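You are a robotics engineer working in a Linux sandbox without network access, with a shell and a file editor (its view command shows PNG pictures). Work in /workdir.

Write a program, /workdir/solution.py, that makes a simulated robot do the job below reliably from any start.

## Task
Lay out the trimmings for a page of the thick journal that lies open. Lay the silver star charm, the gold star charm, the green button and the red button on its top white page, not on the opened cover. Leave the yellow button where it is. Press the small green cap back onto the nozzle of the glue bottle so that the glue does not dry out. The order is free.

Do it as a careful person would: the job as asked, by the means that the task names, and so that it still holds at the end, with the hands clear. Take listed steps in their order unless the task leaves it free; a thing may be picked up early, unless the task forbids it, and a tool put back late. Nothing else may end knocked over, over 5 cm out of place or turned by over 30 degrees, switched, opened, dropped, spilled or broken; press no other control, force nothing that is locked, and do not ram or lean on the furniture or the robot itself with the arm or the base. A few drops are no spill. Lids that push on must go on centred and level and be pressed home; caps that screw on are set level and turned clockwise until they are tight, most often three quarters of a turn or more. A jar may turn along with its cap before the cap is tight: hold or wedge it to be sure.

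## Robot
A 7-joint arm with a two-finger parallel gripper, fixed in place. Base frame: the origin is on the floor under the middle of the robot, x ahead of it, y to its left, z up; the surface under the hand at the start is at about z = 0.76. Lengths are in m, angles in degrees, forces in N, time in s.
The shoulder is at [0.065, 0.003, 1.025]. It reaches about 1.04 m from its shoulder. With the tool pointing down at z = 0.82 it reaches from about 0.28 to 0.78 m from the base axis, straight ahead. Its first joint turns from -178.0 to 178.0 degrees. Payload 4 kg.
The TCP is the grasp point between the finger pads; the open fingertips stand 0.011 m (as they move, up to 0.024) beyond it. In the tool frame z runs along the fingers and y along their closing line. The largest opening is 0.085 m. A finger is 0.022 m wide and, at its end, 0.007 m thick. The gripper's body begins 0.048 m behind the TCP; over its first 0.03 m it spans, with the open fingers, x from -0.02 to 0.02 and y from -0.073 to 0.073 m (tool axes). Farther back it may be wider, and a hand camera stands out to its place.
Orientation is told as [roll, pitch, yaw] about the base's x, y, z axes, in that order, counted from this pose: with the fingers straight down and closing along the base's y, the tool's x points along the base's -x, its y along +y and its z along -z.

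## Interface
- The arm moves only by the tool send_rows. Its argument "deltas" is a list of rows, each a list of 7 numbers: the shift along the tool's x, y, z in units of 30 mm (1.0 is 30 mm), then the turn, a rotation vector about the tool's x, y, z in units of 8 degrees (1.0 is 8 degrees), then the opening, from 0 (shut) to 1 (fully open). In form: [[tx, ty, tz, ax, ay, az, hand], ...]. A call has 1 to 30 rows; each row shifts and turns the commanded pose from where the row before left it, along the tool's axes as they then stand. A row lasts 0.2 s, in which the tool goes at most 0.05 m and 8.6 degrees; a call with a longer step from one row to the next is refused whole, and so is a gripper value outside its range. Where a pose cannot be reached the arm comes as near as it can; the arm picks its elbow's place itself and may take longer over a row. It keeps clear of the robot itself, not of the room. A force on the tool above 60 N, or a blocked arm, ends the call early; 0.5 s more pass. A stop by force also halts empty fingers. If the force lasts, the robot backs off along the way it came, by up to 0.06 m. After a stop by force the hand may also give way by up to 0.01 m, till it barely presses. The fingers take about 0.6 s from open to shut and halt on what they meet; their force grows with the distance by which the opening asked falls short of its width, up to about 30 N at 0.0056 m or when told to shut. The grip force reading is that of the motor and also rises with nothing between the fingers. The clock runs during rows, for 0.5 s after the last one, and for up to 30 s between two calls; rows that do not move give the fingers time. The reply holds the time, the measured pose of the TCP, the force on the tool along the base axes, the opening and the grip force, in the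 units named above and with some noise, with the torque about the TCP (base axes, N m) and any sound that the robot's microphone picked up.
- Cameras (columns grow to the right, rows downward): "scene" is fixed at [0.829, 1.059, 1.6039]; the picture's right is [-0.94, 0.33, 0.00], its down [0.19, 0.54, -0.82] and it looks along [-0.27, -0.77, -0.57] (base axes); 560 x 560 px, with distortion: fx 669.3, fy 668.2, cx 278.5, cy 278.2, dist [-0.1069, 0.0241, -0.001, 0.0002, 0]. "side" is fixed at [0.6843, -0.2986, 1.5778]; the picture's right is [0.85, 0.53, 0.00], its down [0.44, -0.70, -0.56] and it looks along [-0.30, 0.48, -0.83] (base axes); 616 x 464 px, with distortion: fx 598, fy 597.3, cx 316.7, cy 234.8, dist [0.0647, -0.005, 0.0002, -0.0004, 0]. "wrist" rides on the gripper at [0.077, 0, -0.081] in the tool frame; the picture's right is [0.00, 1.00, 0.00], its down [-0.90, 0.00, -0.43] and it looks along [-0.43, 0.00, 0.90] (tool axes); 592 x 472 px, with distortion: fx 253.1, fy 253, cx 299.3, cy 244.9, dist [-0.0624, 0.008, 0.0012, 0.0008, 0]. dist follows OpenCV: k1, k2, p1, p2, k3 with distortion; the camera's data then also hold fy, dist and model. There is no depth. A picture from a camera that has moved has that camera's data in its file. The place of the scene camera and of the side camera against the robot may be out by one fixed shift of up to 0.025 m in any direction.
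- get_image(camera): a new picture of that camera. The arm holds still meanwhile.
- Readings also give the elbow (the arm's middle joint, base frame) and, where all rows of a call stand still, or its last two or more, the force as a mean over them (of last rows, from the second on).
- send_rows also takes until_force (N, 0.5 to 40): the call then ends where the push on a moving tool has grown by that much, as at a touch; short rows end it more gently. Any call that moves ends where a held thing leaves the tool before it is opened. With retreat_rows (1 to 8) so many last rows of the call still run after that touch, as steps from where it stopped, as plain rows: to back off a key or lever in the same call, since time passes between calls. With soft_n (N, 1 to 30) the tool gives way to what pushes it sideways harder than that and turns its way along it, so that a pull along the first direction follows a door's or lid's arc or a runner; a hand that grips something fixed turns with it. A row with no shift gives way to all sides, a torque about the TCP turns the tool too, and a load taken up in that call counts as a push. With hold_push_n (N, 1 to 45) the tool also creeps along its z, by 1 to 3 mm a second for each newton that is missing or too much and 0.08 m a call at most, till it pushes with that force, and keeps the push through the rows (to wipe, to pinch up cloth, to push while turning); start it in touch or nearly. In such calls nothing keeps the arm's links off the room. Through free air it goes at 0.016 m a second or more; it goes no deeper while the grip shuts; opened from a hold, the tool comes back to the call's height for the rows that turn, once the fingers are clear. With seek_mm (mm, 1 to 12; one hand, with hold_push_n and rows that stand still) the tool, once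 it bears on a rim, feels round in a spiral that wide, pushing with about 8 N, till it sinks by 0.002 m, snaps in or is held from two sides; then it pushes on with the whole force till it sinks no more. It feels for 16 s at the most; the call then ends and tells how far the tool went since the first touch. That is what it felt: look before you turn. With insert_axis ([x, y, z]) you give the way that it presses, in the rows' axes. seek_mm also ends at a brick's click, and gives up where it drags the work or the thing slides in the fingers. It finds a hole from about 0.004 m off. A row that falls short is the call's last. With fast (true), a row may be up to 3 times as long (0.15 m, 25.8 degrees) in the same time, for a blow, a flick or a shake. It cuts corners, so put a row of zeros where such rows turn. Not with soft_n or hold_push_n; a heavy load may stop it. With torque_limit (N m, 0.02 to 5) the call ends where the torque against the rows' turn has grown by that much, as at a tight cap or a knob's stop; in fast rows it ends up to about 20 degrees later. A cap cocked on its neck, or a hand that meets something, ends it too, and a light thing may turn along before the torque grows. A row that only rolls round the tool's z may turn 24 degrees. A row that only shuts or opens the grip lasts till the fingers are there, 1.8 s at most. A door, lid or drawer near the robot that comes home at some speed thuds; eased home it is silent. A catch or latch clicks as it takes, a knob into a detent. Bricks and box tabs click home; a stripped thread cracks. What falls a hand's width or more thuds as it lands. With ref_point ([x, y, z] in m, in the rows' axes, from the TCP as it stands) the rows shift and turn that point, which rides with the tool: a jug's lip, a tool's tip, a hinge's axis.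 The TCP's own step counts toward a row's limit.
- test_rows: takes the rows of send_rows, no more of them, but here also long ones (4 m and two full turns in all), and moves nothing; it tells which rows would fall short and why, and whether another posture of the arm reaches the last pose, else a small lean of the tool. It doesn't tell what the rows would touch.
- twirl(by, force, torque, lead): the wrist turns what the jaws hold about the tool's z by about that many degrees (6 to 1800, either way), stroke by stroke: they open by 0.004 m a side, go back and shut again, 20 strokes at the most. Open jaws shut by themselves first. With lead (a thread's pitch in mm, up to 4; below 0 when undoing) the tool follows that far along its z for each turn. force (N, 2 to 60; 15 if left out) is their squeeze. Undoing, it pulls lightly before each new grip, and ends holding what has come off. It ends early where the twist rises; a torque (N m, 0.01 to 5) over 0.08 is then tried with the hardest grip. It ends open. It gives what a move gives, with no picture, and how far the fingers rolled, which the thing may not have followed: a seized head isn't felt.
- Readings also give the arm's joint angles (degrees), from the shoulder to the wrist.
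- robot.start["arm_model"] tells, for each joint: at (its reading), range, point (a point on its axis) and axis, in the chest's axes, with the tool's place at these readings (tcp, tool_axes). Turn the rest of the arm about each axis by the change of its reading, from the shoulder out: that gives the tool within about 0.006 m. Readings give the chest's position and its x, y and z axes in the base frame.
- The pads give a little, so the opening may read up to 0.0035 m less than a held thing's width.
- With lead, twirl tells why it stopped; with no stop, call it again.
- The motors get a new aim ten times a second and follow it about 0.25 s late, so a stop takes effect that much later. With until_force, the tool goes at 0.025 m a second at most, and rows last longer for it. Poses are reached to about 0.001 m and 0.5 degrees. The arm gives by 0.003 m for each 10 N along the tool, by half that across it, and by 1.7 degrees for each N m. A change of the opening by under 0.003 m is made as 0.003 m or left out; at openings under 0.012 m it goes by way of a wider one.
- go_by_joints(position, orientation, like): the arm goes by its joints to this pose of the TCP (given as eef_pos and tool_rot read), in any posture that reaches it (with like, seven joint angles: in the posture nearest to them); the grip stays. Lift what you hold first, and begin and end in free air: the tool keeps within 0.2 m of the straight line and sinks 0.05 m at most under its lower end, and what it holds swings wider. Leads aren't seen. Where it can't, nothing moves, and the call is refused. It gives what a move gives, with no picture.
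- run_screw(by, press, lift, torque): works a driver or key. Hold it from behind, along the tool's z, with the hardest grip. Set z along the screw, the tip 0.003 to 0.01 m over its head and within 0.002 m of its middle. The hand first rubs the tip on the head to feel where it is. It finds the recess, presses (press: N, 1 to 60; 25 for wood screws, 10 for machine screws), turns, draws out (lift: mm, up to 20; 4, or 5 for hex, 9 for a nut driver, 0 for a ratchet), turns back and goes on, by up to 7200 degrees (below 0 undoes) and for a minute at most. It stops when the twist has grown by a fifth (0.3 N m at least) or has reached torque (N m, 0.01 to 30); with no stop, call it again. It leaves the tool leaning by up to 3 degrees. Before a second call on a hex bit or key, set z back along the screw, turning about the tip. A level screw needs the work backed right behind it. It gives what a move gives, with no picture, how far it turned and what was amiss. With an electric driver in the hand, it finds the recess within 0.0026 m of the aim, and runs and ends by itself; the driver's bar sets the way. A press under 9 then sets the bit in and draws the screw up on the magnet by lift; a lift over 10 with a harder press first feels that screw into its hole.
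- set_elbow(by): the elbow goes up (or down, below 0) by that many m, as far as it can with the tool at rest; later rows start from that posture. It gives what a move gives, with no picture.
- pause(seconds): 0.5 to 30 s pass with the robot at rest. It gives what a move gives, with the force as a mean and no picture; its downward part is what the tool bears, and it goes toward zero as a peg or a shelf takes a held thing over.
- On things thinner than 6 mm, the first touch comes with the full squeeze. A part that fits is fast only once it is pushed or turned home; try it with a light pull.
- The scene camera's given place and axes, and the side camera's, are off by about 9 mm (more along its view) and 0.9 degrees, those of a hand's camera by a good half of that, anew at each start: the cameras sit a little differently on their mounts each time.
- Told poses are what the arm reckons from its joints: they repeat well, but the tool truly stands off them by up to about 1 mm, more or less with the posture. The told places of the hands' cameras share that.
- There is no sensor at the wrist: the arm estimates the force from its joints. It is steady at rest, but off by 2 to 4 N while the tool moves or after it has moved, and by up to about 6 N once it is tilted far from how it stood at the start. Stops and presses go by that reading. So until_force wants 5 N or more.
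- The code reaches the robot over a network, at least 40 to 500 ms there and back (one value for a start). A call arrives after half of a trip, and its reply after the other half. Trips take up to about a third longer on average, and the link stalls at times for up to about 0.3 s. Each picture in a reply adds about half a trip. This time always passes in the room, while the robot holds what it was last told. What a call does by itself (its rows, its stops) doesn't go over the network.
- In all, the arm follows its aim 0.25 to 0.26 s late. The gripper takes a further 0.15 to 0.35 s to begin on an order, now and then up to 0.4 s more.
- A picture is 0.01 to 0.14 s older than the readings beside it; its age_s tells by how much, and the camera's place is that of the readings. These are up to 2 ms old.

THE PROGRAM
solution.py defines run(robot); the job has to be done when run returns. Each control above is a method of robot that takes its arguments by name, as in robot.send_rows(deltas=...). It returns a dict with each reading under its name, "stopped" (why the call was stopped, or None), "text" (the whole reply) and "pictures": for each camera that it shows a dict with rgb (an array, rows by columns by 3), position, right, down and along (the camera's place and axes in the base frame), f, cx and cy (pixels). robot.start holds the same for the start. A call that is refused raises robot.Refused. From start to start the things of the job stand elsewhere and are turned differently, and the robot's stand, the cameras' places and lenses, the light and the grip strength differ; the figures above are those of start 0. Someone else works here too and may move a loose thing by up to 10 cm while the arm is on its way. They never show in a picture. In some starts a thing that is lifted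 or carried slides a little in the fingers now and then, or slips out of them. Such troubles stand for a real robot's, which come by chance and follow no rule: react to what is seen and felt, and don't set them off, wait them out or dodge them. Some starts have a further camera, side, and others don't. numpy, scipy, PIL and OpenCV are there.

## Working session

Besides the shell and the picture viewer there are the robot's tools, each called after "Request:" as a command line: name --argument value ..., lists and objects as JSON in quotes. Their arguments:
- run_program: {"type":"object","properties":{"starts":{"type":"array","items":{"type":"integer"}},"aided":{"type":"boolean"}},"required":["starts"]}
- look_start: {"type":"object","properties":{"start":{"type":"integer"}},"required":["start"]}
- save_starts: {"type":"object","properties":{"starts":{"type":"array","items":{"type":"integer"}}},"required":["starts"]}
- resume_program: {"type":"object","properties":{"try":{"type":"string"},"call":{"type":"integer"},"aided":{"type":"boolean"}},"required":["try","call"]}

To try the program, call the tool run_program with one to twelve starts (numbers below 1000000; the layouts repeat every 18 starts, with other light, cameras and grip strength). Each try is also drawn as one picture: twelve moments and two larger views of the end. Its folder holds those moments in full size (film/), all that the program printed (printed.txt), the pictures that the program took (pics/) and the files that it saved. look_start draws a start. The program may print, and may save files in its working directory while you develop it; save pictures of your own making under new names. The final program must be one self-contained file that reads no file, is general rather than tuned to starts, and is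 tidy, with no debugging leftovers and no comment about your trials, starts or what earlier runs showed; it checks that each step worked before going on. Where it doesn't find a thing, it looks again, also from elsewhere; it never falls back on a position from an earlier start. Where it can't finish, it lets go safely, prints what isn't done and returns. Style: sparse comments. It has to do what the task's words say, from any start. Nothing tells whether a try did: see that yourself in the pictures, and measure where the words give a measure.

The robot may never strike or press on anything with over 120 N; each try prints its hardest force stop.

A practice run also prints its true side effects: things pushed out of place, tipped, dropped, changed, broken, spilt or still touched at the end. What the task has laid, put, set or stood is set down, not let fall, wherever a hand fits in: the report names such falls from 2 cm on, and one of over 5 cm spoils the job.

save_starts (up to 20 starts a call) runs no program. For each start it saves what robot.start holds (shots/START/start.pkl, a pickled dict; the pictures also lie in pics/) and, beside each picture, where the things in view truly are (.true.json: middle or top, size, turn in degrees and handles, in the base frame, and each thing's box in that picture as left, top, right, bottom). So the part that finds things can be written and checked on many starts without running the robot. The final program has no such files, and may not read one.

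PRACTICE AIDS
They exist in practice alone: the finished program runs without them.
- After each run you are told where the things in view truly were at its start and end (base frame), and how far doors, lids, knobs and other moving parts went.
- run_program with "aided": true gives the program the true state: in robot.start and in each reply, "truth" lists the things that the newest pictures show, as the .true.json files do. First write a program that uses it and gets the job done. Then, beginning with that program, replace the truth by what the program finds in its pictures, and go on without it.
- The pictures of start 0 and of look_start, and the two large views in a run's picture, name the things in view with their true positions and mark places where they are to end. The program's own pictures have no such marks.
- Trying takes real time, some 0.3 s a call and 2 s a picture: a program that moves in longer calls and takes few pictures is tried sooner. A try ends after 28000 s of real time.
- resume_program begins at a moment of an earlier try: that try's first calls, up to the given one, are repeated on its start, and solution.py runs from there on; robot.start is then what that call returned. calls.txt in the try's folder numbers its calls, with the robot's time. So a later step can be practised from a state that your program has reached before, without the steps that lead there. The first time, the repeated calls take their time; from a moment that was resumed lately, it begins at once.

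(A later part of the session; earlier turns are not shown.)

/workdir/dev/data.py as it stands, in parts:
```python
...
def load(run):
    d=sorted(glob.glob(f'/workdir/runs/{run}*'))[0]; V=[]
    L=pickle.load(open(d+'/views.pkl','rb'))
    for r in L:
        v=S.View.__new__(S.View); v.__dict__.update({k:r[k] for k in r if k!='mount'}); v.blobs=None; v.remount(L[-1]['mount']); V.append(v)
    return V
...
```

View /workdir/runs/033_start61/film.png

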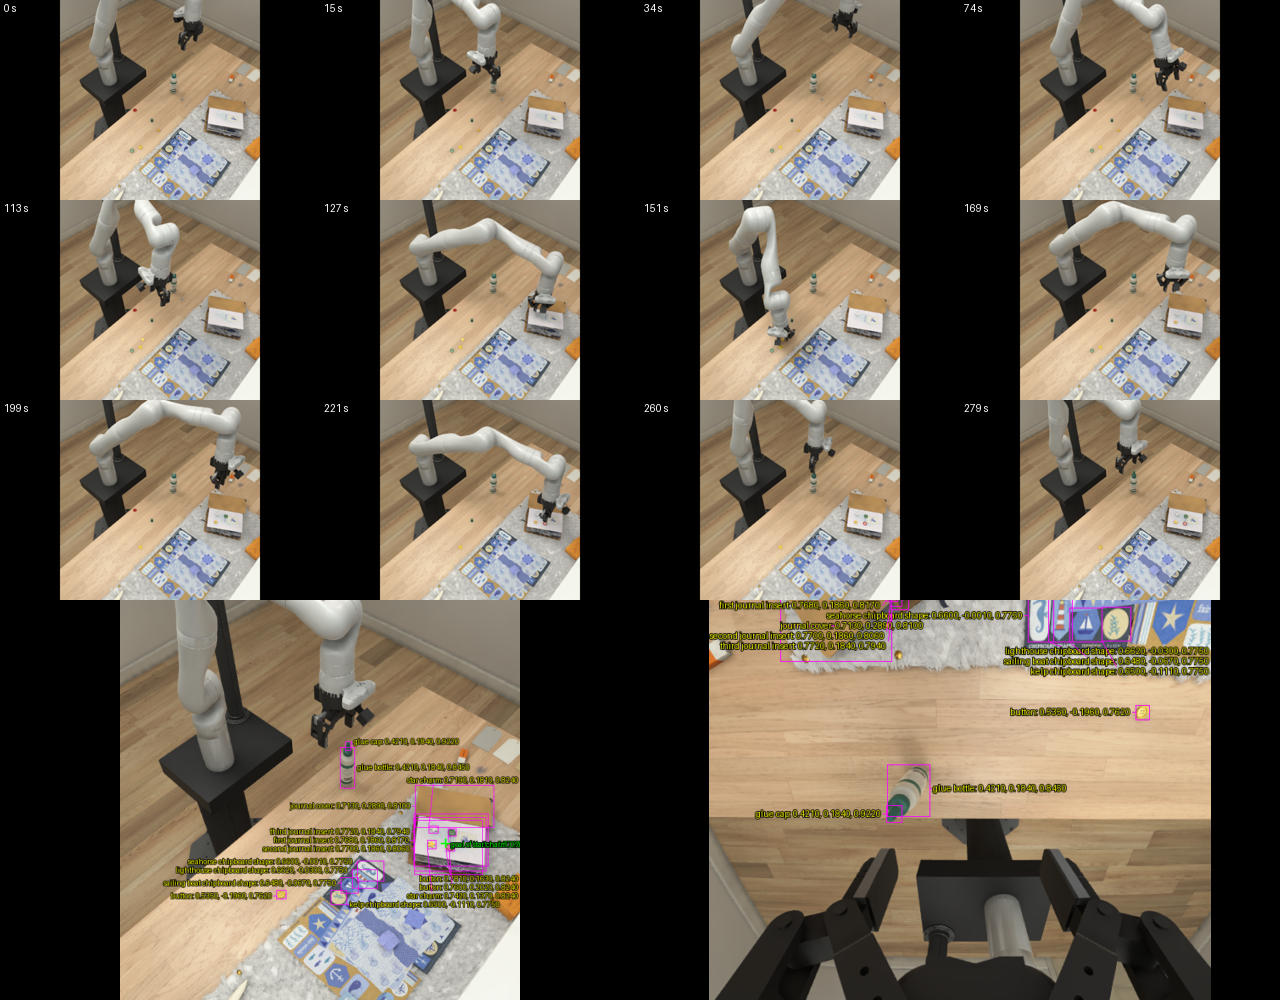

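View /workdir/runs/033_start67/film.png

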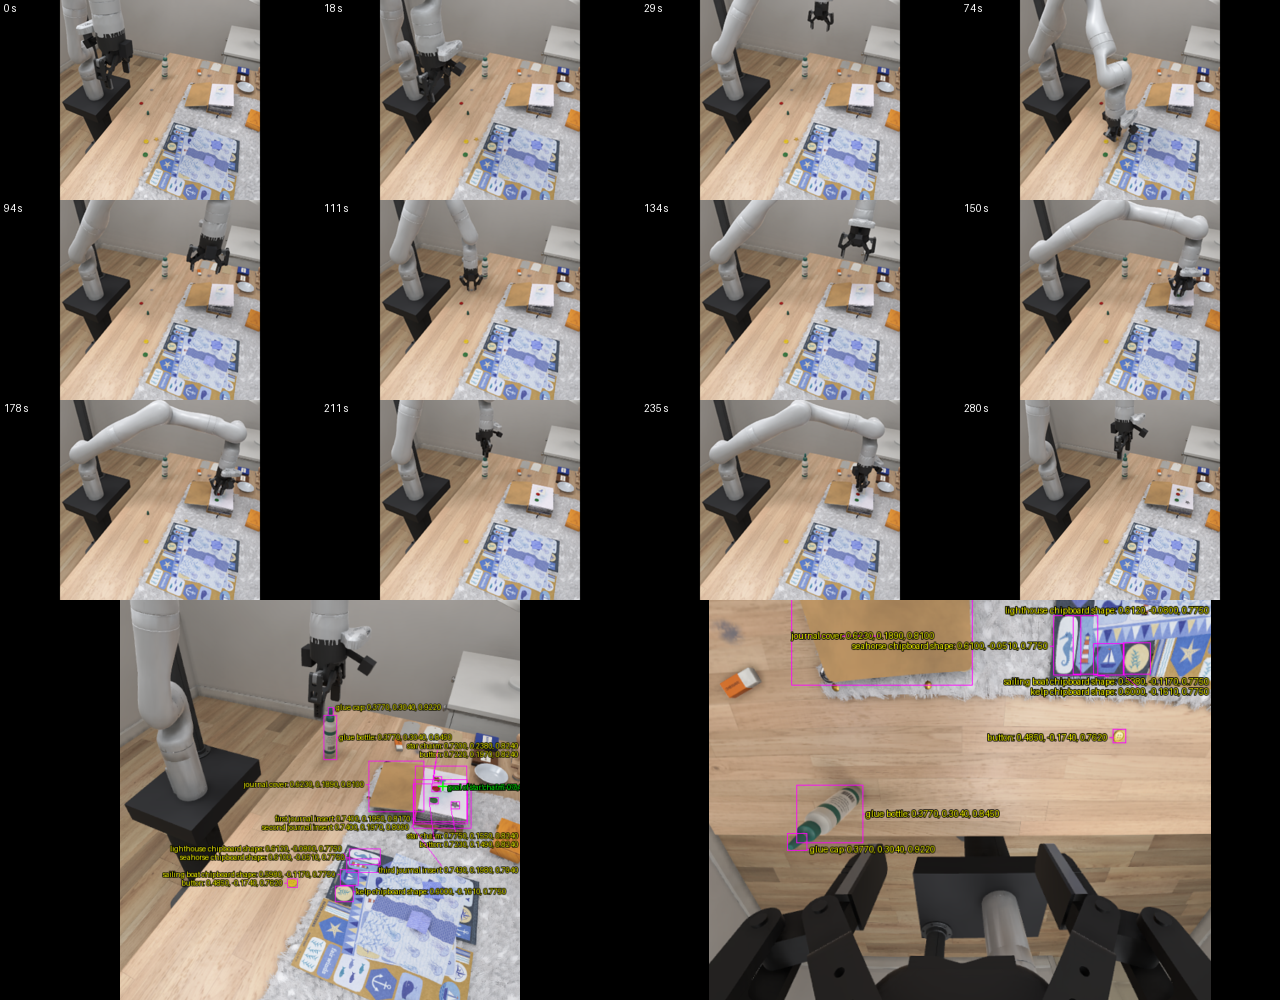

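```bash
cd /workdir; cmp solution.py final_c.py && echo same; ls runs/033_start66 runs/033_start66/film; grep -n -i "thud\|snap\|click" runs/033_start6[67]/calls.txt | head
```

```text
same
runs/033_start66:
calls.txt
film
film.png
pics
printed.txt
solution.py

runs/033_start66/film:
00_0s.png
01_22s.png
02_36s.png
03_75s.png
04_88s.png
05_119s.png
06_134s.png
07_158s.png
08_177s.png
09_212s.png
10_236s.png
11_274s.png
```

Request:
run_program --starts '[68,69,70,71,72,73,74]'

```text
start 68: the program ran to its end; ended at 238 s after 136 calls; force stops 0; side effects: none; picture: runs/034_start68/film.png
truly, at the start (base frame, m): star charm middle [0.502, 0.536, 0.761], turned -68.0 degrees; journal's first page top [0.772, 0.237, 0.836], turned -49.0 degrees; button middle [0.407, 0.318, 0.762], turned 81.0 degrees; button middle [0.489, 0.325, 0.762], turned 121.0 degrees; star charm middle [0.554, 0.122, 0.761], turned -134.0 degrees; glue bottle middle [0.567, 0.403, 0.845], turned 125.0 degrees; button middle [0.585, 0.122, 0.762], turned -90.0 degrees
truly, at the end (base frame, m): star charm middle [0.725, 0.225, 0.824], turned -64.0 degrees; journal's first page top [0.775, 0.235, 0.822], turned -49.0 degrees; button middle [0.789, 0.219, 0.824], turned 79.0 degrees; button middle [0.76, 0.253, 0.824], turned 150.0 degrees; star charm middle [0.756, 0.188, 0.824], turned -108.0 degrees; glue bottle middle [0.567, 0.403, 0.845], turned 125.0 degrees; button middle [0.585, 0.122, 0.762], turned -90.0 degrees; glue cap middle [0.567, 0.403, 0.922], turned -75.0 degrees; seahorse chipboard shape middle [0.71, 0.049, 0.775], turned -90.0 degrees; sailing boat chipboard shape middle [0.698, -0.017, 0.775], turned -90.0 degrees; lighthouse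 chipboard shape middle [0.712, 0.02, 0.775], turned -90.0 degrees; kelp chipboard shape middle [0.7, -0.061, 0.775], turned -90.0 degrees; journal cover middle [0.696, 0.33, 0.81], turned to 190.0 degrees (shut 0.0, open 190.0); first journal insert middle [0.77, 0.239, 0.817], turned to -0.0 degrees (shut 0.0, open 180.0); second journal insert middle [0.772, 0.24, 0.806], turned to -0.0 degrees (shut 0.0, open 175.0); third journal insert middle [0.774, 0.238, 0.794], turned to -0.0 degrees (shut 0.0, open 160.0)
truly, parts that move: first journal insert turns from 0 (shut) to 180 (open) degrees: 11.9 at the start, -0 to 11.9 on the way, -0 at the end; second journal insert turns from 0 (shut) to 175 (open) degrees: -0 at the start, -0 to -0 on the way, -0 at the end; journal cover turns from 0 (shut) to 190 (open) degrees: 190 at the start, 190 to 190 on the way, 190 at the end; third journal insert turns from 0 (shut) to 160 (open) degrees: -0 at the start, -0 to -0 on the way, -0 at the end
done

start 69: the program ran to its end; ended at 203 s after 128 calls; force stops 0; side effects: none; picture: runs/034_start69/film.png
truly, at the start (base frame, m): star charm middle [0.482, -0.083, 0.761], turned -142.0 degrees; journal's first page top [0.766, 0.169, 0.835], turned 91.0 degrees; button middle [0.608, 0.022, 0.762], turned -108.0 degrees; button middle [0.553, -0.181, 0.762], turned -39.0 degrees; star charm middle [0.583, -0.026, 0.761], turned -122.0 degrees; glue bottle middle [0.543, 0.139, 0.845], turned -64.0 degrees; button middle [0.471, -0.13, 0.762], turned -90.0 degrees; kelp sticker middle [0.693, -0.304, 0.774], its own corners [[0.679, -0.275, 0.774], [0.679, -0.332, 0.774], [0.707, -0.332, 0.774], [0.707, -0.275, 0.774]], 100%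 lying open; starfish sticker middle [0.721, -0.242, 0.774], its own corners [[0.701, -0.216, 0.774], [0.701, -0.268, 0.774], [0.751, -0.268, 0.774], [0.751, -0.217, 0.774]], 100% lying open; fair winds sticker middle [0.726, -0.304, 0.774], its own corners [[0.714, -0.275, 0.774], [0.714, -0.332, 0.774], [0.738, -0.332, 0.774], [0.738, -0.275, 0.774]], 100% lying open; kelp chipboard shape middle [0.7, -0.161, 0.775], turned -90.0 degrees; sailing boat chipboard shape middle [0.698, -0.117, 0.775], turned -90.0 degrees; herring sticker middle [0.77, -0.305, 0.774], its own corners [[0.746, -0.278, 0.774], [0.746, -0.333, 0.774], [0.794, -0.333, 0.774], [0.794, -0.278, 0.774]], 100% lying open; glue cap middle [0.406, 0.02, 0.771], turned -90.0 degrees; lighthouse chipboard shape middle [0.712, -0.08, 0.775], turned -90.0 degrees; bone folder middle [0.7, -0.521, 0.776], turned -78.0 degrees
truly, at the end (base frame, m): star charm middle [0.719, 0.194, 0.824], turned -145.0 degrees; journal's first page top [0.766, 0.172, 0.822], turned 91.0 degrees; button middle [0.766, 0.194, 0.824], turned -104.0 degrees; button middle [0.767, 0.148, 0.824], turned -42.0 degrees; star charm middle [0.72, 0.143, 0.824], turned -124.0 degrees; glue bottle middle [0.543, 0.139, 0.845], turned -64.0 degrees; glue cap middle [0.543, 0.139, 0.922], turned -78.0 degrees; button middle [0.471, -0.13, 0.762], turned -90.0 degrees; first journal insert middle [0.767, 0.166, 0.817], turned to -0.0 degrees (shut 0.0, open 180.0); journal cover middle [0.766, 0.049, 0.81], turned to 190.0 degrees (shut 0.0, open 190.0); seahorse chipboard shape middle [0.71, -0.051, 0.775], turned -90.0 degrees; third journal insert middle [0.764, 0.169, 0.794], turned to -0.0 degrees (shut 0.0, open 160.0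); journal middle [0.771, 0.168, 0.78], turned 76.0 degrees; lighthouse chipboard shape middle [0.712, -0.08, 0.775], turned -90.0 degrees; sailing boat chipboard shape middle [0.698, -0.117, 0.775], turned -90.0 degrees
truly, parts that move: first journal insert turns from 0 (shut) to 180 (open) degrees: 11.3 at the start, -0 to 11.3 on the way, -0 at the end; second journal insert turns from 0 (shut) to 175 (open) degrees: -0 at the start, -0 to -0 on the way, -0 at the end; journal cover turns from 0 (shut) to 190 (open) degrees: 190 at the start, 190 to 190 on the way, 190 at the end; third journal insert turns from 0 (shut) to 160 (open) degrees: -0 at the start, -0 to -0 on the way, -0 at the end; trinket box lid turns from 0 (shut) to 110 (open) degrees: -0 at the start, -0 to -0 on the way, -0 at the end
done

start 70: the program ran to its end; ended at 298 s after 146 calls; force stops 0; side effects: none; picture: runs/034_start70/film.png
truly, at the start (base frame, m): star charm middle [0.496, -0.238, 0.761], turned -154.0 degrees; journal's first page top [0.73, 0.198, 0.836], turned -87.0 degrees; button middle [0.493, 0.012, 0.762], turned -125.0 degrees; button middle [0.511, -0.02, 0.762], turned 36.0 degrees; star charm middle [0.463, -0.165, 0.761], turned 138.0 degrees; glue bottle middle [0.554, 0.281, 0.845], turned 6.0 degrees; glue cap middle [0.47, -0.101, 0.771], turned -90.0 degrees; sailing boat chipboard shape middle [0.648, -0.067, 0.775], turned -90.0 degrees; seahorse chipboard shape middle [0.66, -0.001, 0.775], turned -90.0 degrees; lighthouse chipboard shape middle [0.662, -0.03, 0.775], turned -90.0 degrees; kelp chipboard shape middle [0.65, -0.111, 0.775], turned -90.0 degrees; button middle [0.535, -0.251, 0.762], turned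 -90.0 degrees; starfish sticker middle [0.671, -0.192, 0.774], its own corners [[0.651, -0.166, 0.774], [0.651, -0.218, 0.774], [0.701, -0.218, 0.774], [0.701, -0.167, 0.774]], 100% lying open; first journal insert middle [0.729, 0.203, 0.83], turned to 12.5 degrees (shut 0.0, open 180.0); jellyfish chipboard shape middle [0.755, -0.008, 0.775], turned -90.0 degrees; second journal insert middle [0.731, 0.199, 0.806], turned to -0.0 degrees (shut 0.0, open 175.0)
truly, at the end (base frame, m): star charm middle [0.68, 0.216, 0.824], turned -144.0 degrees; journal's first page top [0.73, 0.194, 0.822], turned -87.0 degrees; button middle [0.729, 0.217, 0.824], turned -120.0 degrees; button middle [0.728, 0.171, 0.824], turned 41.0 degrees; star charm middle [0.684, 0.173, 0.824], turned 140.0 degrees; glue bottle middle [0.554, 0.281, 0.845], turned 6.0 degrees; glue cap middle [0.554, 0.281, 0.922], turned -39.0 degrees; seahorse chipboard shape middle [0.66, -0.001, 0.775], turned -90.0 degrees; lighthouse chipboard shape middle [0.662, -0.03, 0.775], turned -90.0 degrees; first journal insert middle [0.729, 0.2, 0.817], turned to -0.0 degrees (shut 0.0, open 180.0); sailing boat chipboard shape middle [0.648, -0.067, 0.775], turned -90.0 degrees; second journal insert middle [0.731, 0.199, 0.806], turned to -0.0 degrees (shut 0.0, open 175.0); third journal insert middle [0.732, 0.196, 0.794], turned to -0.0 degrees (shut 0.0, open 160.0); kelp chipboard shape middle [0.65, -0.111, 0.775], turned -90.0 degrees; journal middle [0.725, 0.198, 0.78], turned -103.0 degrees; journal cover middle [0.728, 0.317, 0.81], turned to 190.0 degrees (shut 0.0, open 190.0)
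truly, parts that move: first journal insert turns from 0 (shut) to 180 (open) degrees: 12.5 at the start, -0 to 12.5 on the way, -0 at the end; second journal insert turns from 0 (shut) to 175 (open) degrees: -0 at the start, -0 to -0 on the way, -0 at the end; third journal insert turns from 0 (shut) to 160 (open) degrees: -0 at the start, -0 to -0 on the way, -0 at the end; journal cover turns from 0 (shut) to 190 (open) degrees: 190 at the start, 190 to 190 on the way, 190 at the end; trinket box lid turns from 0 (shut) to 110 (open) degrees: -0 at the start, -0 to -0 on the way, -0 at the end
star: it is not where it was
done

start 71: the program ran to its end; ended at 216 s after 127 calls; force stops 0; side effects: none; picture: runs/034_start71/film.png
truly, at the start (base frame, m): star charm middle [0.535, 0.253, 0.761], turned -134.0 degrees; journal's first page top [0.679, 0.132, 0.834], turned 107.0 degrees; button middle [0.438, -0.265, 0.762], turned -57.0 degrees; button middle [0.519, 0.057, 0.762], turned -42.0 degrees; star charm middle [0.417, 0.319, 0.761], turned -84.0 degrees; glue bottle middle [0.367, 0.148, 0.845], turned 59.0 degrees; glue cap middle [0.355, 0.02, 0.771], turned -90.0 degrees
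truly, at the end (base frame, m): star charm middle [0.64, 0.099, 0.824], turned -142.0 degrees; journal's first page top [0.678, 0.135, 0.822], turned 107.0 degrees; button middle [0.684, 0.112, 0.824], turned -60.0 degrees; button middle [0.671, 0.155, 0.824], turned -47.0 degrees; star charm middle [0.629, 0.14, 0.824], turned -76.0 degrees; glue bottle middle [0.366, 0.147, 0.845], turned 59.0 degrees; glue cap middle [0.366, 0.147, 0.922], turned -86.0 degrees; first journal insert middle [0.68, 0.128, 0.817], turned to -0.0 degrees (shut 0.0, open 180.0); second journal insert middle [0.678, 0.129, 0.806], turned to -0.0 degrees (shut 0.0, open 175.0); third journal insert middle [0.677, 0.132, 0.794], turned to -0.0 degrees (shut 0.0, open 160.0); journal middle [0.684, 0.132, 0.78], turned 91.0 degrees; journal cover middle [0.711, 0.016, 0.81], turned to 190.0 degrees (shut 0.0, open 190.0); button middle [0.42, -0.13, 0.762], turned -90.0 degrees; seahorse chipboard shape middle [0.66, -0.051, 0.775], turned -90.0 degrees; lighthouse chipboard shape middle [0.662, -0.08, 0.775], turned -90.0 degrees; sailing boat chipboard shape middle [0.648, -0.117, 0.775], turned -90.0 degrees
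truly, parts that move: first journal insert turns from 0 (shut) to 180 (open) degrees: 10.6 at the start, -0 to 10.6 on the way, -0 at the end; second journal insert turns from 0 (shut) to 175 (open) degrees: -0 at the start, -0 to -0 on the way, -0 at the end; third journal insert turns from 0 (shut) to 160 (open) degrees: -0 at the start, -0 to -0 on the way, -0 at the end; journal cover turns from 0 (shut) to 190 (open) degrees: 190 at the start, 190 to 190 on the way, 190 at the end
done

start 72: the program ran to its end; ended at 250 s after 147 calls; force stops 0; side effects: none; picture: runs/034_start72/film.png
truly, at the start (base frame, m): star charm middle [0.402, 0.028, 0.761], turned 16.0 degrees; journal's first page top [0.729, 0.163, 0.822], turned 162.0 degrees; button middle [0.469, -0.004, 0.762], turned 71.0 degrees; button middle [0.32, 0.214, 0.762], turned -123.0 degrees; star charm middle [0.329, 0.18, 0.761], turned 136.0 degrees; glue bottle middle [0.504, 0.405, 0.845], turned -77.0 degrees; glue cap middle [0.42, 0.211, 0.771], turned -90.0 degrees; button middle [0.485, 0.061, 0.762], turned -90.0 degrees
truly, at the end (base frame, m): star charm middle [0.711, 0.172, 0.824], turned 18.0 degrees; journal's first page top [0.729, 0.164, 0.822], turned 162.0 degrees; button middle [0.723, 0.215, 0.824], turned 70.0 degrees; button middle [0.739, 0.112, 0.824], turned -121.0 degrees; star charm middle [0.696, 0.127, 0.824], turned 140.0 degrees; glue bottle middle [0.504, 0.405, 0.845], turned -77.0 degrees; button middle [0.485, 0.061, 0.762], turned -90.0 degrees; glue cap middle [0.504, 0.405, 0.922], turned -19.0 degrees; seahorse chipboard shape middle [0.61, -0.051, 0.775], turned -90.0 degrees; lighthouse chipboard shape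 middle [0.612, -0.08, 0.775], turned -90.0 degrees; first journal insert middle [0.736, 0.162, 0.817], turned to -0.0 degrees (shut 0.0, open 180.0); second journal insert middle [0.734, 0.16, 0.806], turned to -0.0 degrees (shut 0.0, open 175.0); sailing boat chipboard shape middle [0.598, -0.117, 0.775], turned -90.0 degrees; third journal insert middle [0.731, 0.161, 0.794], turned to -0.0 degrees (shut 0.0, open 160.0); journal middle [0.735, 0.167, 0.78], turned 147.0 degrees; kelp chipboard shape middle [0.6, -0.161, 0.775], turned -90.0 degrees
truly, parts that move: first journal insert turns from 0 (shut) to 180 (open) degrees: -0 at the start, -0 to -0 on the way, -0 at the end; second journal insert turns from 0 (shut) to 175 (open) degrees: -0 at the start, -0 to -0 on the way, -0 at the end; third journal insert turns from 0 (shut) to 160 (open) degrees: -0 at the start, -0 to -0 on the way, -0 at the end; journal cover turns from 0 (shut) to 190 (open) degrees: 185.8 at the start, 185.8 to 185.8 on the way, 185.8 at the end; trinket box lid turns from 0 (shut) to 110 (open) degrees: -0 at the start, -0 to -0 on the way, -0 at the end
star: it was not caught
done

start 73: the program ran to its end; ended at 232 s after 128 calls; force stops 0; side effects: none; picture: runs/034_start73/film.png
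truly, at the start (base frame, m): star charm middle [0.464, 0.413, 0.761], turned -24.0 degrees; journal's first page top [0.769, 0.15, 0.84], turned 14.0 degrees; button middle [0.457, -0.024, 0.762], turned -141.0 degrees; button middle [0.629, 0.273, 0.762], turned 90.0 degrees; star charm middle [0.408, 0.149, 0.761], turned 11.0 degrees; glue bottle middle [0.535, 0.268, 0.845], turned -75.0 degrees; button middle [0.585, 0.048, 0.762], turned -90.0 degrees; glue cap middle [0.52, 0.198, 0.771], turned -90.0 degrees; journal cover middle [0.656, 0.124, 0.795], turned to 190.0 degrees (shut 0.0, open 190.0); first journal insert middle [0.764, 0.148, 0.833], turned to 15.7 degrees (shut 0.0, open 180.0); seahorse chipboard shape middle [0.71, -0.051, 0.775], turned -90.0 degrees; second journal insert middle [0.768, 0.151, 0.806], turned to -0.0 degrees (shut 0.0, open 175.0); lighthouse chipboard shape middle [0.712, -0.08, 0.775], turned -90.0 degrees; sailing boat chipboard shape middle [0.698, -0.117, 0.775], turned -90.0 degrees; third journal insert middle [0.771, 0.152, 0.794], turned to -0.0 degrees (shut 0.0, open 160.0); journal middle [0.771, 0.145, 0.78], turned -1.0 degrees
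truly, at the end (base frame, m): star charm middle [0.752, 0.145, 0.824], turned -26.0 degrees; journal's first page top [0.774, 0.151, 0.822], turned 14.0 degrees; button middle [0.781, 0.201, 0.824], turned -32.0 degrees; button middle [0.758, 0.094, 0.824], turned -18.0 degrees; star charm middle [0.736, 0.19, 0.824], turned 14.0 degrees; glue bottle middle [0.535, 0.268, 0.845], turned -75.0 degrees; glue cap middle [0.535, 0.268, 0.922], turned -12.0 degrees; journal cover middle [0.654, 0.123, 0.81], turned to 190.0 degrees (shut 0.0, open 190.0); button middle [0.585, 0.048, 0.762], turned -90.0 degrees; first journal insert middle [0.768, 0.149, 0.817], turned to -0.0 degrees (shut 0.0, open 180.0); second journal insert middle [0.768, 0.151, 0.806], turned to -0.0 degrees (shut 0.0, open 175.0); seahorse chipboard shape middle [0.71, -0.051, 0.775], turned -90.0 degrees; third journal insert middle [0.771, 0.152, 0.794], turned to -0.0 degrees (shut 0.0, open 160.0); lighthouse chipboard shape middle [0.712, -0.08, 0.775], turned -90.0 degrees; journal middle [0.771, 0.145, 0.78], turned -1.0 degrees; sailing boat chipboard shape middle [0.698, -0.117, 0.775], turned -90.0 degrees
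truly, parts that move: journal cover turns from 0 (shut) to 190 (open) degrees: 190 at the start, 190 to 190 on the way, 190 at the end; first journal insert turns from 0 (shut) to 180 (open) degrees: 15.7 at the start, -0 to 15.7 on the way, -0 at the end; second journal insert turns from 0 (shut) to 175 (open) degrees: -0 at the start, -0 to -0 on the way, -0 at the end; third journal insert turns from 0 (shut) to 160 (open) degrees: -0 at the start, -0 to -0 on the way, -0 at the end; trinket box lid turns from 0 (shut) to 110 (open) degrees: -0 at the start, -0 to -0 on the way, -0 at the end
done

start 74: the program ran to its end; ended at 314 s after 146 calls; force stops 0; side effects: none; picture: runs/034_start74/film.png
truly, at the start (base frame, m): star charm middle [0.482, -0.186, 0.761], turned 9.0 degrees; journal's first page top [0.715, 0.171, 0.822], turned -142.0 degrees; button middle [0.474, -0.112, 0.762], turned -71.0 degrees; button middle [0.386, -0.248, 0.762], turned -161.0 degrees; star charm middle [0.294, 0.028, 0.761], turned 99.0 degrees; glue bottle middle [0.366, 0.039, 0.845], turned -74.0 degrees; seahorse chipboard shape middle [0.61, -0.001, 0.775], turned -90.0 degrees; lighthouse chipboard shape middle [0.612, -0.03, 0.775], turned -90.0 degrees; glue cap middle [0.42, -0.105, 0.771], turned -90.0 degrees; sailing boat chipboard shape middle [0.598, -0.067, 0.775], turned -90.0 degrees; kelp chipboard shape middle [0.6, -0.111, 0.775], turned -90.0 degrees; first journal insert middle [0.72, 0.176, 0.817], turned to -0.0 degrees (shut 0.0, open 180.0); second journal insert middle [0.72, 0.174, 0.806], turned to -0.0 degrees (shut 0.0, open 175.0); jellyfish chipboard shape middle [0.705, -0.008, 0.775], turned -90.0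 degrees; third journal insert middle [0.718, 0.171, 0.794], turned to -0.0 degrees (shut 0.0, open 160.0); chipboard backing board middle [0.717, -0.052, 0.773], turned -90.0 degrees
truly, at the end (base frame, m): star charm middle [0.671, 0.192, 0.824], turned 5.0 degrees; journal's first page top [0.715, 0.171, 0.822], turned -142.0 degrees; button middle [0.703, 0.223, 0.824], turned -72.0 degrees; button middle [0.724, 0.125, 0.824], turned -157.0 degrees; star charm middle [0.694, 0.162, 0.824], turned 112.0 degrees; glue bottle middle [0.366, 0.039, 0.845], turned -74.0 degrees; glue cap middle [0.366, 0.039, 0.922], turned -71.0 degrees; seahorse chipboard shape middle [0.61, -0.001, 0.775], turned -90.0 degrees; lighthouse chipboard shape middle [0.612, -0.03, 0.775], turned -90.0 degrees; sailing boat chipboard shape middle [0.598, -0.067, 0.775], turned -90.0 degrees; first journal insert middle [0.72, 0.176, 0.817], turned to -0.0 degrees (shut 0.0, open 180.0); second journal insert middle [0.72, 0.174, 0.806], turned to -0.0 degrees (shut 0.0, open 175.0); third journal insert middle [0.718, 0.171, 0.794], turned to -0.0 degrees (shut 0.0, open 160.0); kelp chipboard shape middle [0.6, -0.111, 0.775], turned -90.0 degrees; journal middle [0.715, 0.178, 0.78], turned -157.0 degrees; jellyfish chipboard shape middle [0.705, -0.008, 0.775], turned -90.0 degrees
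truly, parts that move: first journal insert turns from 0 (shut) to 180 (open) degrees: -0 at the start, -0 to -0 on the way, -0 at the end; second journal insert turns from 0 (shut) to 175 (open) degrees: -0 at the start, -0 to -0 on the way, -0 at the end; third journal insert turns from 0 (shut) to 160 (open) degrees: -0 at the start, -0 to -0 on the way, -0 at the end; journal cover turns from 0 (shut) to 190 (open) degrees: 186 at the start, 186 to 186 on the way, 186 at the end; trinket box lid turns from 0 (shut) to 110 (open) degrees: -0 at the start, -0 to -0 on the way, -0 at the end
done
```

```bash
cd /workdir; cat runs/033_start66/printed.txt; sed -n 1,70p runs/033_start66/calls.txt | cut -c1-170; ls runs/033_start66/pics | head -60 | tr '\n' ' '
```

```text
star: it was not caught
done
1 8.9 s go_by_joints
2 12.2 s send_rows
3 12.4 s get_image
4 14.5 s send_rows
5 14.6 s get_image
6 17.3 s send_rows
7 17.4 s get_image
8 21.5 s send_rows
9 21.6 s get_image
10 24.8 s send_rows
11 24.9 s get_image
12 27.6 s send_rows
13 27.7 s get_image
14 29.7 s send_rows
15 29.8 s get_image
16 31.7 s send_rows
17 31.9 s get_image
18 36.0 s send_rows
19 36.1 s get_image
20 38.0 s send_rows
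21 38.2 s get_image
22 41.1 s send_rows
23 41.2 s get_image
24 70.0 s test_rows
25 73.0 s send_rows
26 73.1 s get_image
27 75.1 s send_rows
28 75.2 s get_image
29 76.6 s send_rows
30 78.3 s send_rows
31 80.7 s send_rows
32 82.3 s send_rows
33 83.6 s send_rows
34 85.2 s send_rows
35 88.3 s send_rows
36 88.4 s get_image
37 92.0 s send_rows
38 92.1 s get_image
39 95.6 s send_rows
40 95.7 s get_image
41 112.3 s test_rows
42 113.5 s send_rows
43 113.7 s get_image
44 115.5 s send_rows
45 115.6 s get_image
46 116.8 s send_rows
47 118.5 s send_rows
48 120.0 s send_rows
49 120.2 s test_rows
50 123.4 s send_rows
51 123.5 s get_image
52 126.4 s send_rows
53 127.9 s send_rows
54 129.1 s send_rows
55 129.2 s get_image
56 130.7 s send_rows
57 131.9 s send_rows
58 132.1 s get_image
59 134.1 s test_rows
60 135.7 s send_rows
61 135.9 s get_image
62 138.4 s send_rows
63 138.5 s get_image
64 139.8 s send_rows
65 141.5 s send_rows
66 143.7 s send_rows
67 143.9 s test_rows
68 147.3 s send_rows
69 147.4 s get_image
70 149.5 s send_rows
000_scene.json 000_scene.png 000_side.json 000_side.png 000_wrist.json 000_wrist.png 004_wrist.json 004_wrist.png 007_wrist.json 007_wrist.png 009_wrist.json 009_wrist.png 012_wrist.json 012_wrist.png 014_wrist.json 014_wrist.png 017_wrist.json 017_wrist.png 019_wrist.json 019_wrist.png 021_wrist.json 021_wrist.png 024_wrist.json 024_wrist.png 026_wrist.json 026_wrist.png 029_wrist.json 029_wrist.png 033_wrist.json 033_wrist.png 036_wrist.json 036_wrist.png 046_wrist.json 046_wrist.png 048_wrist.json 048_wrist.png 051_wrist.json 051_wrist.png 055_wrist.json 055_wrist.png 057_wrist.json 057_wrist.png 064_wrist.json 064_wrist.png 069_wrist.json 069_wrist.png 072_wrist.json 072_wrist.png 076_wrist.json 076_wrist.png 078_wrist.json 078_wrist.png 085_wrist.json 085_wrist.png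 090_wrist.json 090_wrist.png 093_wrist.json 093_wrist.png 097_wrist.json 097_wrist.png 
```

```bash
cd /workdir; cmp solution.py final_c.py && cmp solution.py runs/034_start74/solution.py && echo "tested file unchanged"; python - <<'E'
import numpy as np, itertools, glob, cv2
D={63:((.766,.179,-151),[(.724,.211),(.766,.233),(.765,.133),(.743,.175)]),
64:((.716,.121,-74),[(.68,.088),(.722,.1),(.711,.145),(.665,.135)]),
65:((.758,.238,104),[(.71,.248),(.753,.259),(.763,.214),(.719,.202)]),
66:((.708,.137,-29),[(.685,.149),(.708,.186),(.707,.09),(.664,.114)]),
67:((.746,.196,5),[(.775,.155),(.722,.197),(.723,.149),(.72,.238)]),
68:((.775,.235,-49),[(.725,.225),(.789,.219),(.76,.253),(.756,.188)]),
69:((.766,.172,91),[(.719,.194),(.766,.194),(.767,.148),(.72,.143)]),
70:((.73,.194,-87),[(.68,.216),(.729,.217),(.728,.171),(.684,.173)]),
71:((.678,.135,107),[(.64,.099),(.684,.112),(.671,.155),(.629,.14)]),
72:((.729,.164,162),[(.711,.172),(.723,.215),(.739,.112),(.696,.127)]),
73:((.774,.151,14),[(.752,.145),(.781,.201),(.758,.094),(.736,.19)]),
74:((.715,.171,-142),[(.671,.192),(.703,.223),(.724,.125),(.694,.162)])}
for s,((x,y,t),P) in D.items():
    c,n=np.cos(np.radians(t)),np.sin(np.radians(t)); P=np.array(P); L=(P-(x,y))@np.array([[c,n],[-n,c]]).T
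    print(s,'least middle-to-edge mm',round(1000*((.056,.086)-abs(L)).min()),'least spacing mm',round(1000*min(np.linalg.norm(a-b) for a,b in itertools.combinations(P,2))))
rows=[]
for k in (0,-1):
    rows.append(np.hstack([cv2.putText(cv2.resize(cv2.imread(sorted(glob.glob(f'runs/03[34]_start{s}/film/*.png'))[k]),(480,480)),f'{s} '+('end' if k else 'start'),(8,24),0,.8,(0,255,255),2) for s in (65,66,70,74)]))
cv2.imwrite('chk_ends.png',np.vstack(rows))
for s in (66,72):
    print(s,[f[-13:-10] for f in sorted(glob.glob(f'runs/03[34]_start{s}/pics/*wrist.png'))][:30])
E
sed -n 24,75p runs/034_start72/calls.txt | tr '\n' ';'
```

```text
tested file unchanged
63 least middle-to-edge mm 30 least spacing mm 41
64 least middle-to-edge mm 28 least spacing mm 44
65 least middle-to-edge mm 31 least spacing mm 44
66 least middle-to-edge mm 29 least spacing mm 41
67 least middle-to-edge mm 29 least spacing mm 41
68 least middle-to-edge mm 31 least spacing mm 45
69 least middle-to-edge mm 28 least spacing mm 46
70 least middle-to-edge mm 31 least spacing mm 43
71 least middle-to-edge mm 32 least spacing mm 42
72 least middle-to-edge mm 30 least spacing mm 45
73 least middle-to-edge mm 27 least spacing mm 46
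74 least middle-to-edge mm 33 least spacing mm 38
66 ['000', '004', '007', '009', '012', '014', '017', '019', '021', '024', '026', '029', '033', '036', '046', '048', '051', '055', '057', '064', '069', '072', '076', '078', '085', '090', '093', '097', '099', '106']
72 ['000', '004', '007', '009', '012', '014', '017', '019', '021', '024', '026', '029', '033', '036', '043', '048', '051', '055', '057', '068', '071', '073', '080', '082', '091', '095', '098', '102', '104', '111']
24 71.2 s test_rows;25 74.4 s send_rows;26 74.5 s get_image;27 76.4 s send_rows;28 76.5 s get_image;29 77.8 s send_rows;30 79.4 s send_rows;31 80.8 s send_rows;32 81.0 s test_rows;33 85.0 s send_rows;34 85.2 s get_image;35 88.7 s send_rows;36 90.1 s send_rows;37 92.1 s send_rows;38 92.2 s get_image;39 93.5 s send_rows;40 94.7 s send_rows;41 94.8 s get_image;42 96.9 s test_rows;43 99.7 s send_rows;44 99.8 s get_image;45 101.5 s send_rows;46 101.6 s get_image;47 102.8 s send_rows;48 103.6 s send_rows;49 105.2 s send_rows;50 107.4 s send_rows;51 108.8 s send_rows;52 110.0 s send_rows;53 111.7 s send_rows;54 113.0 s send_rows;55 113.1 s get_image;56 116.5 s send_rows;57 116.6 s get_image;58 120.1 s send_rows;59 120.1 s get_image;60 129.0 s send_rows;61 136.0 s go_by_joints;62 136.9 s test_rows;63 138.7 s send_rows;64 138.8 s get_image;65 140.5 s send_rows;66 140.6 s get_image;67 142.5 s send_rows;68 143.3 s send_rows;69 144.9 s send_rows;70 147.1 s send_rows;71 147.5 s test_rows;72 151.2 s send_rows;73 151.3 s get_image;74 153.4 s send_rows;75 154.8 s send_rows;
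```

View /workdir/chk_ends.png

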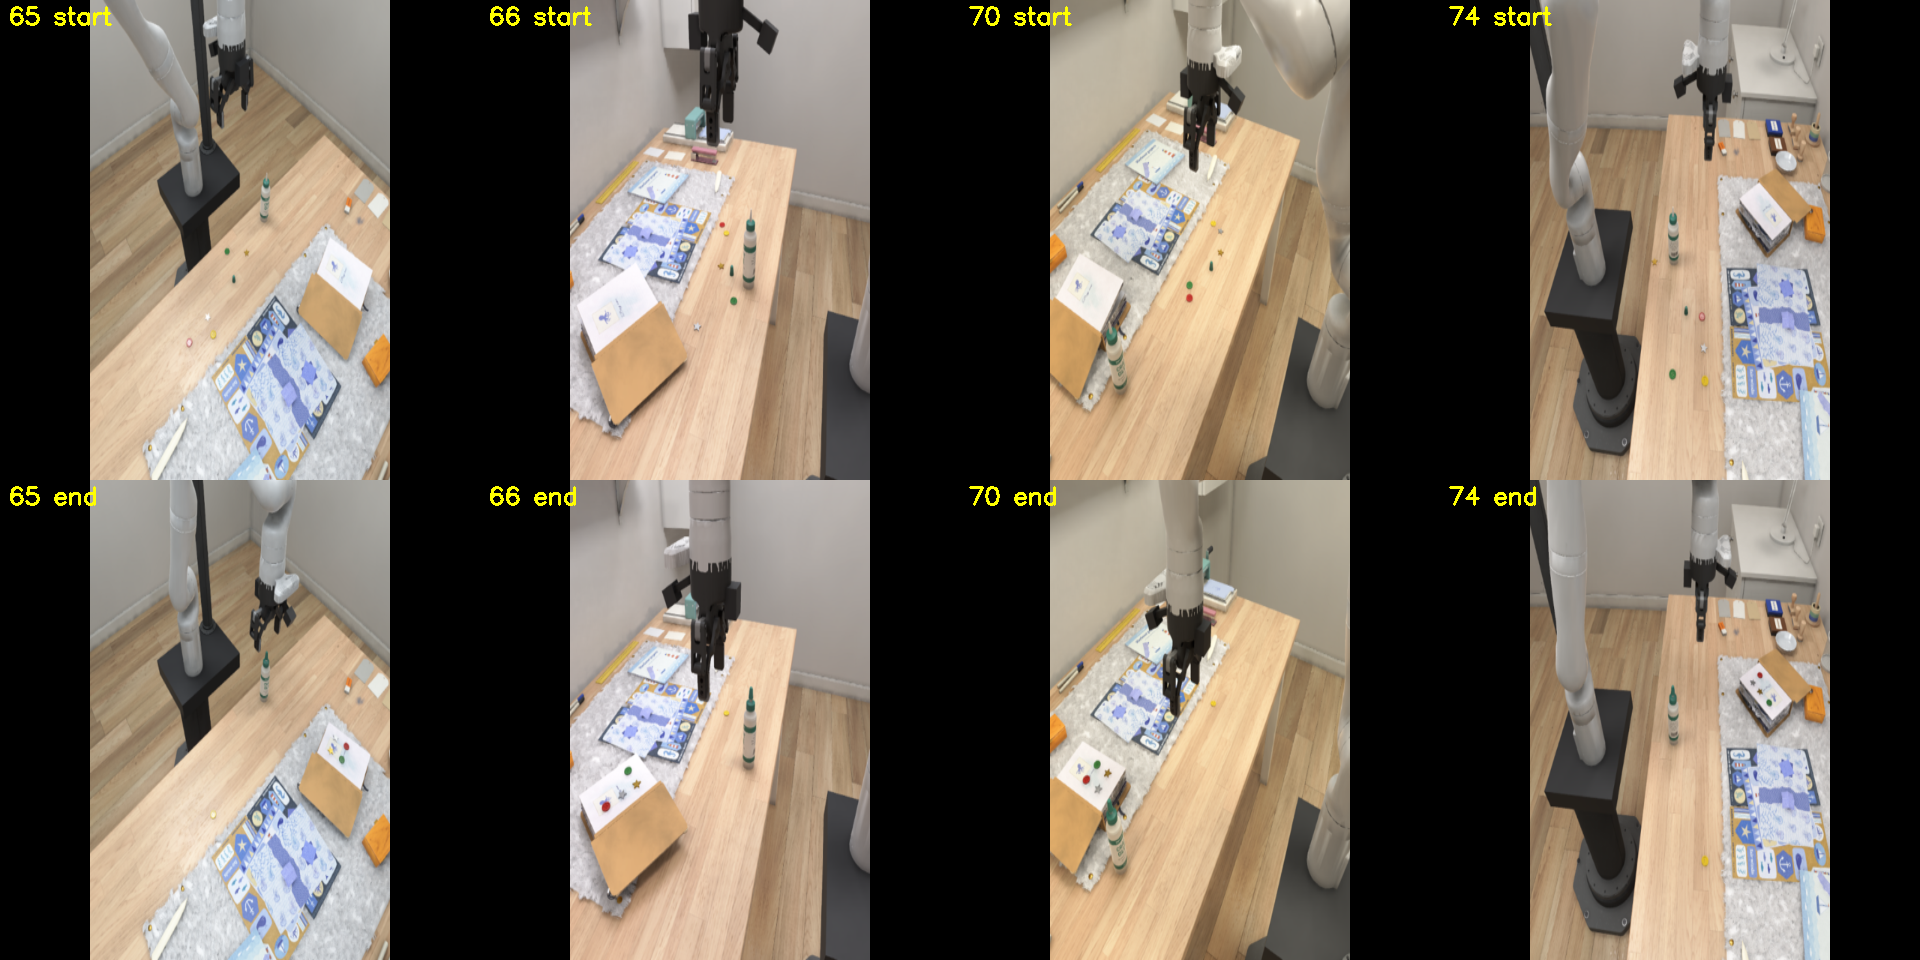

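```bash
cd /workdir; python - <<'E'
import numpy as np, glob, cv2, json
def P(s): return sorted(glob.glob(f'runs/03[34]_start{s}/pics/*wrist.png'))[1:]
def tile(s,i,t):
    f=P(s)[i]; im=cv2.resize(cv2.imread(f),(474,378)); return cv2.putText(im,f'{s} {t}',(6,22),0,.7,(0,255,255),2)
r1=[tile(66,12,'before miss'),tile(66,17,'second go'),tile(72,17,'before miss'),tile(72,22,'second go')]
r2=[tile(70,11,'above'),tile(70,12,'close'),tile(65,11,'above'),tile(65,12,'close')]
cv2.imwrite('chk_miss.png',np.vstack([np.hstack(r1),np.hstack(r2)]))
for s,ids in ((66,(12,17)),(72,(17,22)),(70,(12,17)),(65,(12,17)),(64,(12,17))):
    print(s,[np.round(json.load(open(P(s)[i][:-3]+'json'))['position'],3).tolist() for i in ids])
E
grep -n "#" solution.py | grep -v "\-\-\-\-" | cut -c1-150; grep -n -i "open(\|truth\|pickle\|imwrite\|start [0-9]" solution.py
```

```text
66 [[0.588, -0.155, 0.91], [0.52, -0.146, 0.91]]
72 [[0.424, -0.047, 0.91], [0.533, 0.049, 0.909]]
70 [[0.539, -0.148, 0.909], [0.573, -0.228, 0.909]]
65 [[0.562, -0.231, 0.908], [0.514, 0.044, 0.91]]
64 [[0.54, 0.325, 0.91], [0.419, 0.352, 0.908]]
124:            # SIFT's doubled first octave shifts its points by a quarter pixel.
284:    # One view in three may be spoilt by glare or by something in front.
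323:# Outlines of turned parts as (radius, height over the foot).
337:    # A small patch takes on some of the colour around it, so on the wood a dark and faintly green one will do.
341:    # This is low on the green plastic in any shade, so an edge lies halfway up to what is behind it.
486:        # An overexposed red is truly higher than it reads.
582:        # Each end is taken from the views that look at it from within, where no wall shows below it.
871:    # Less room than usual will do near an end that lies close beside the bottle.
878:    # What falls on the sloping cover slides on down to the table.
950:                # The table's near edge is not seen, but it is no farther away than the nearest thing.
991:            # From above, the cap can pass for the middle of a star.
1018:            # Silver hardly stands out from the grey mat.
1130:            # A star is so thin that the fingertips must sit flat on what it lies on.
1181:        # Off the table the height is less sure, and a raised page gives way.
1247:        # A close view can show that the journal has moved, but not where to.
1299:        # A little load stays, so that the fingers don't pull the cap up again.
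1330:                # In a leaning hand the cap hides what is right below it.grep: warning: stray \ before -
grep: warning: stray \ before -
grep: warning: stray \ before -
```

View /workdir/chk_miss.png

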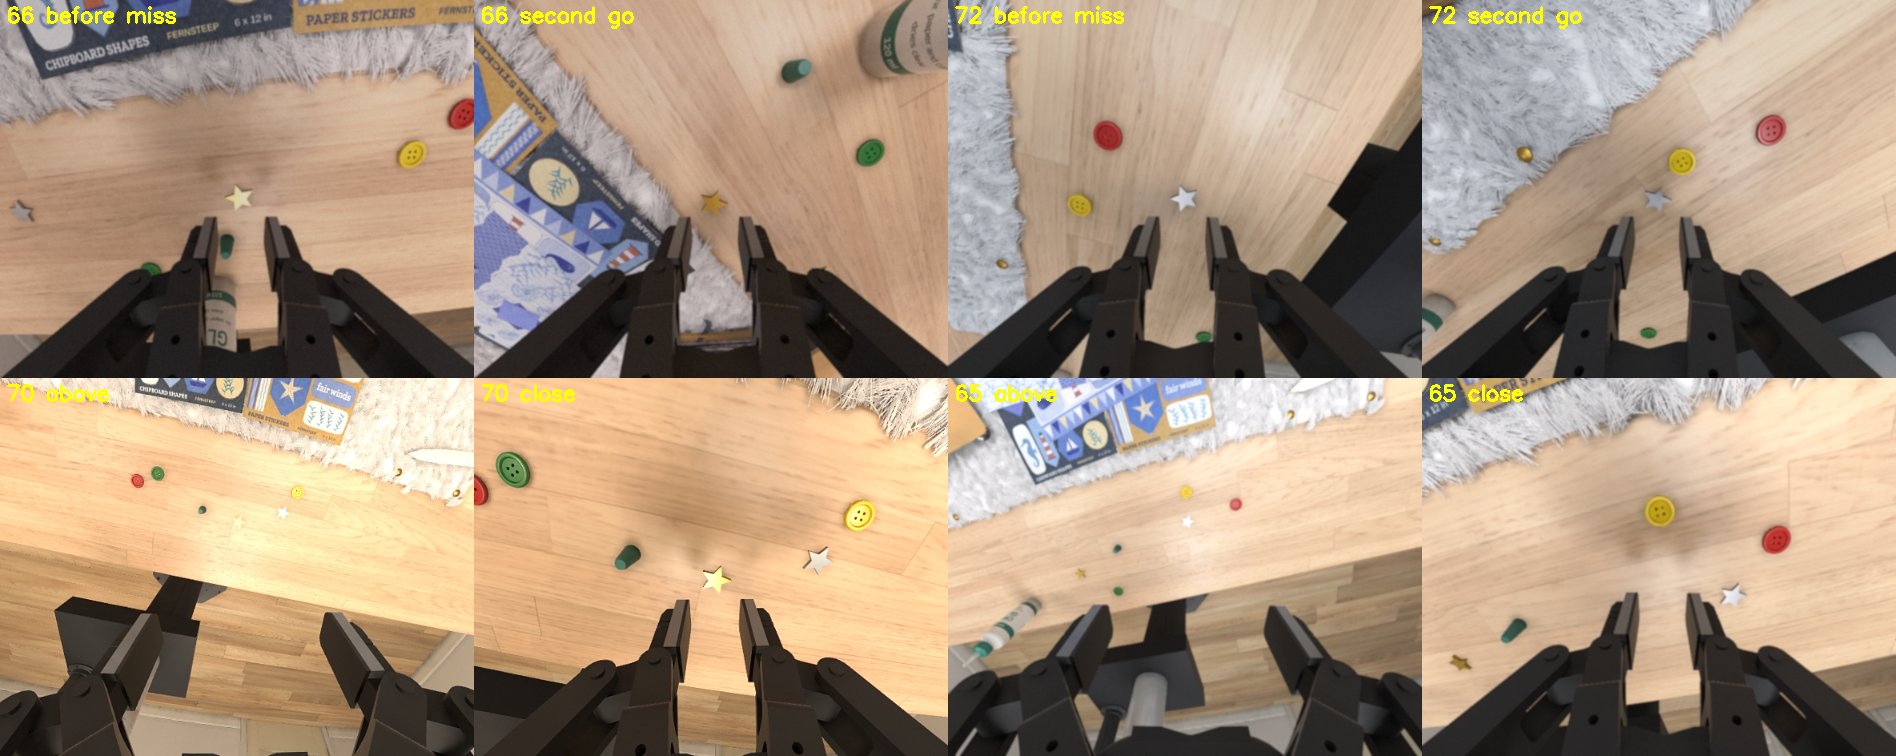

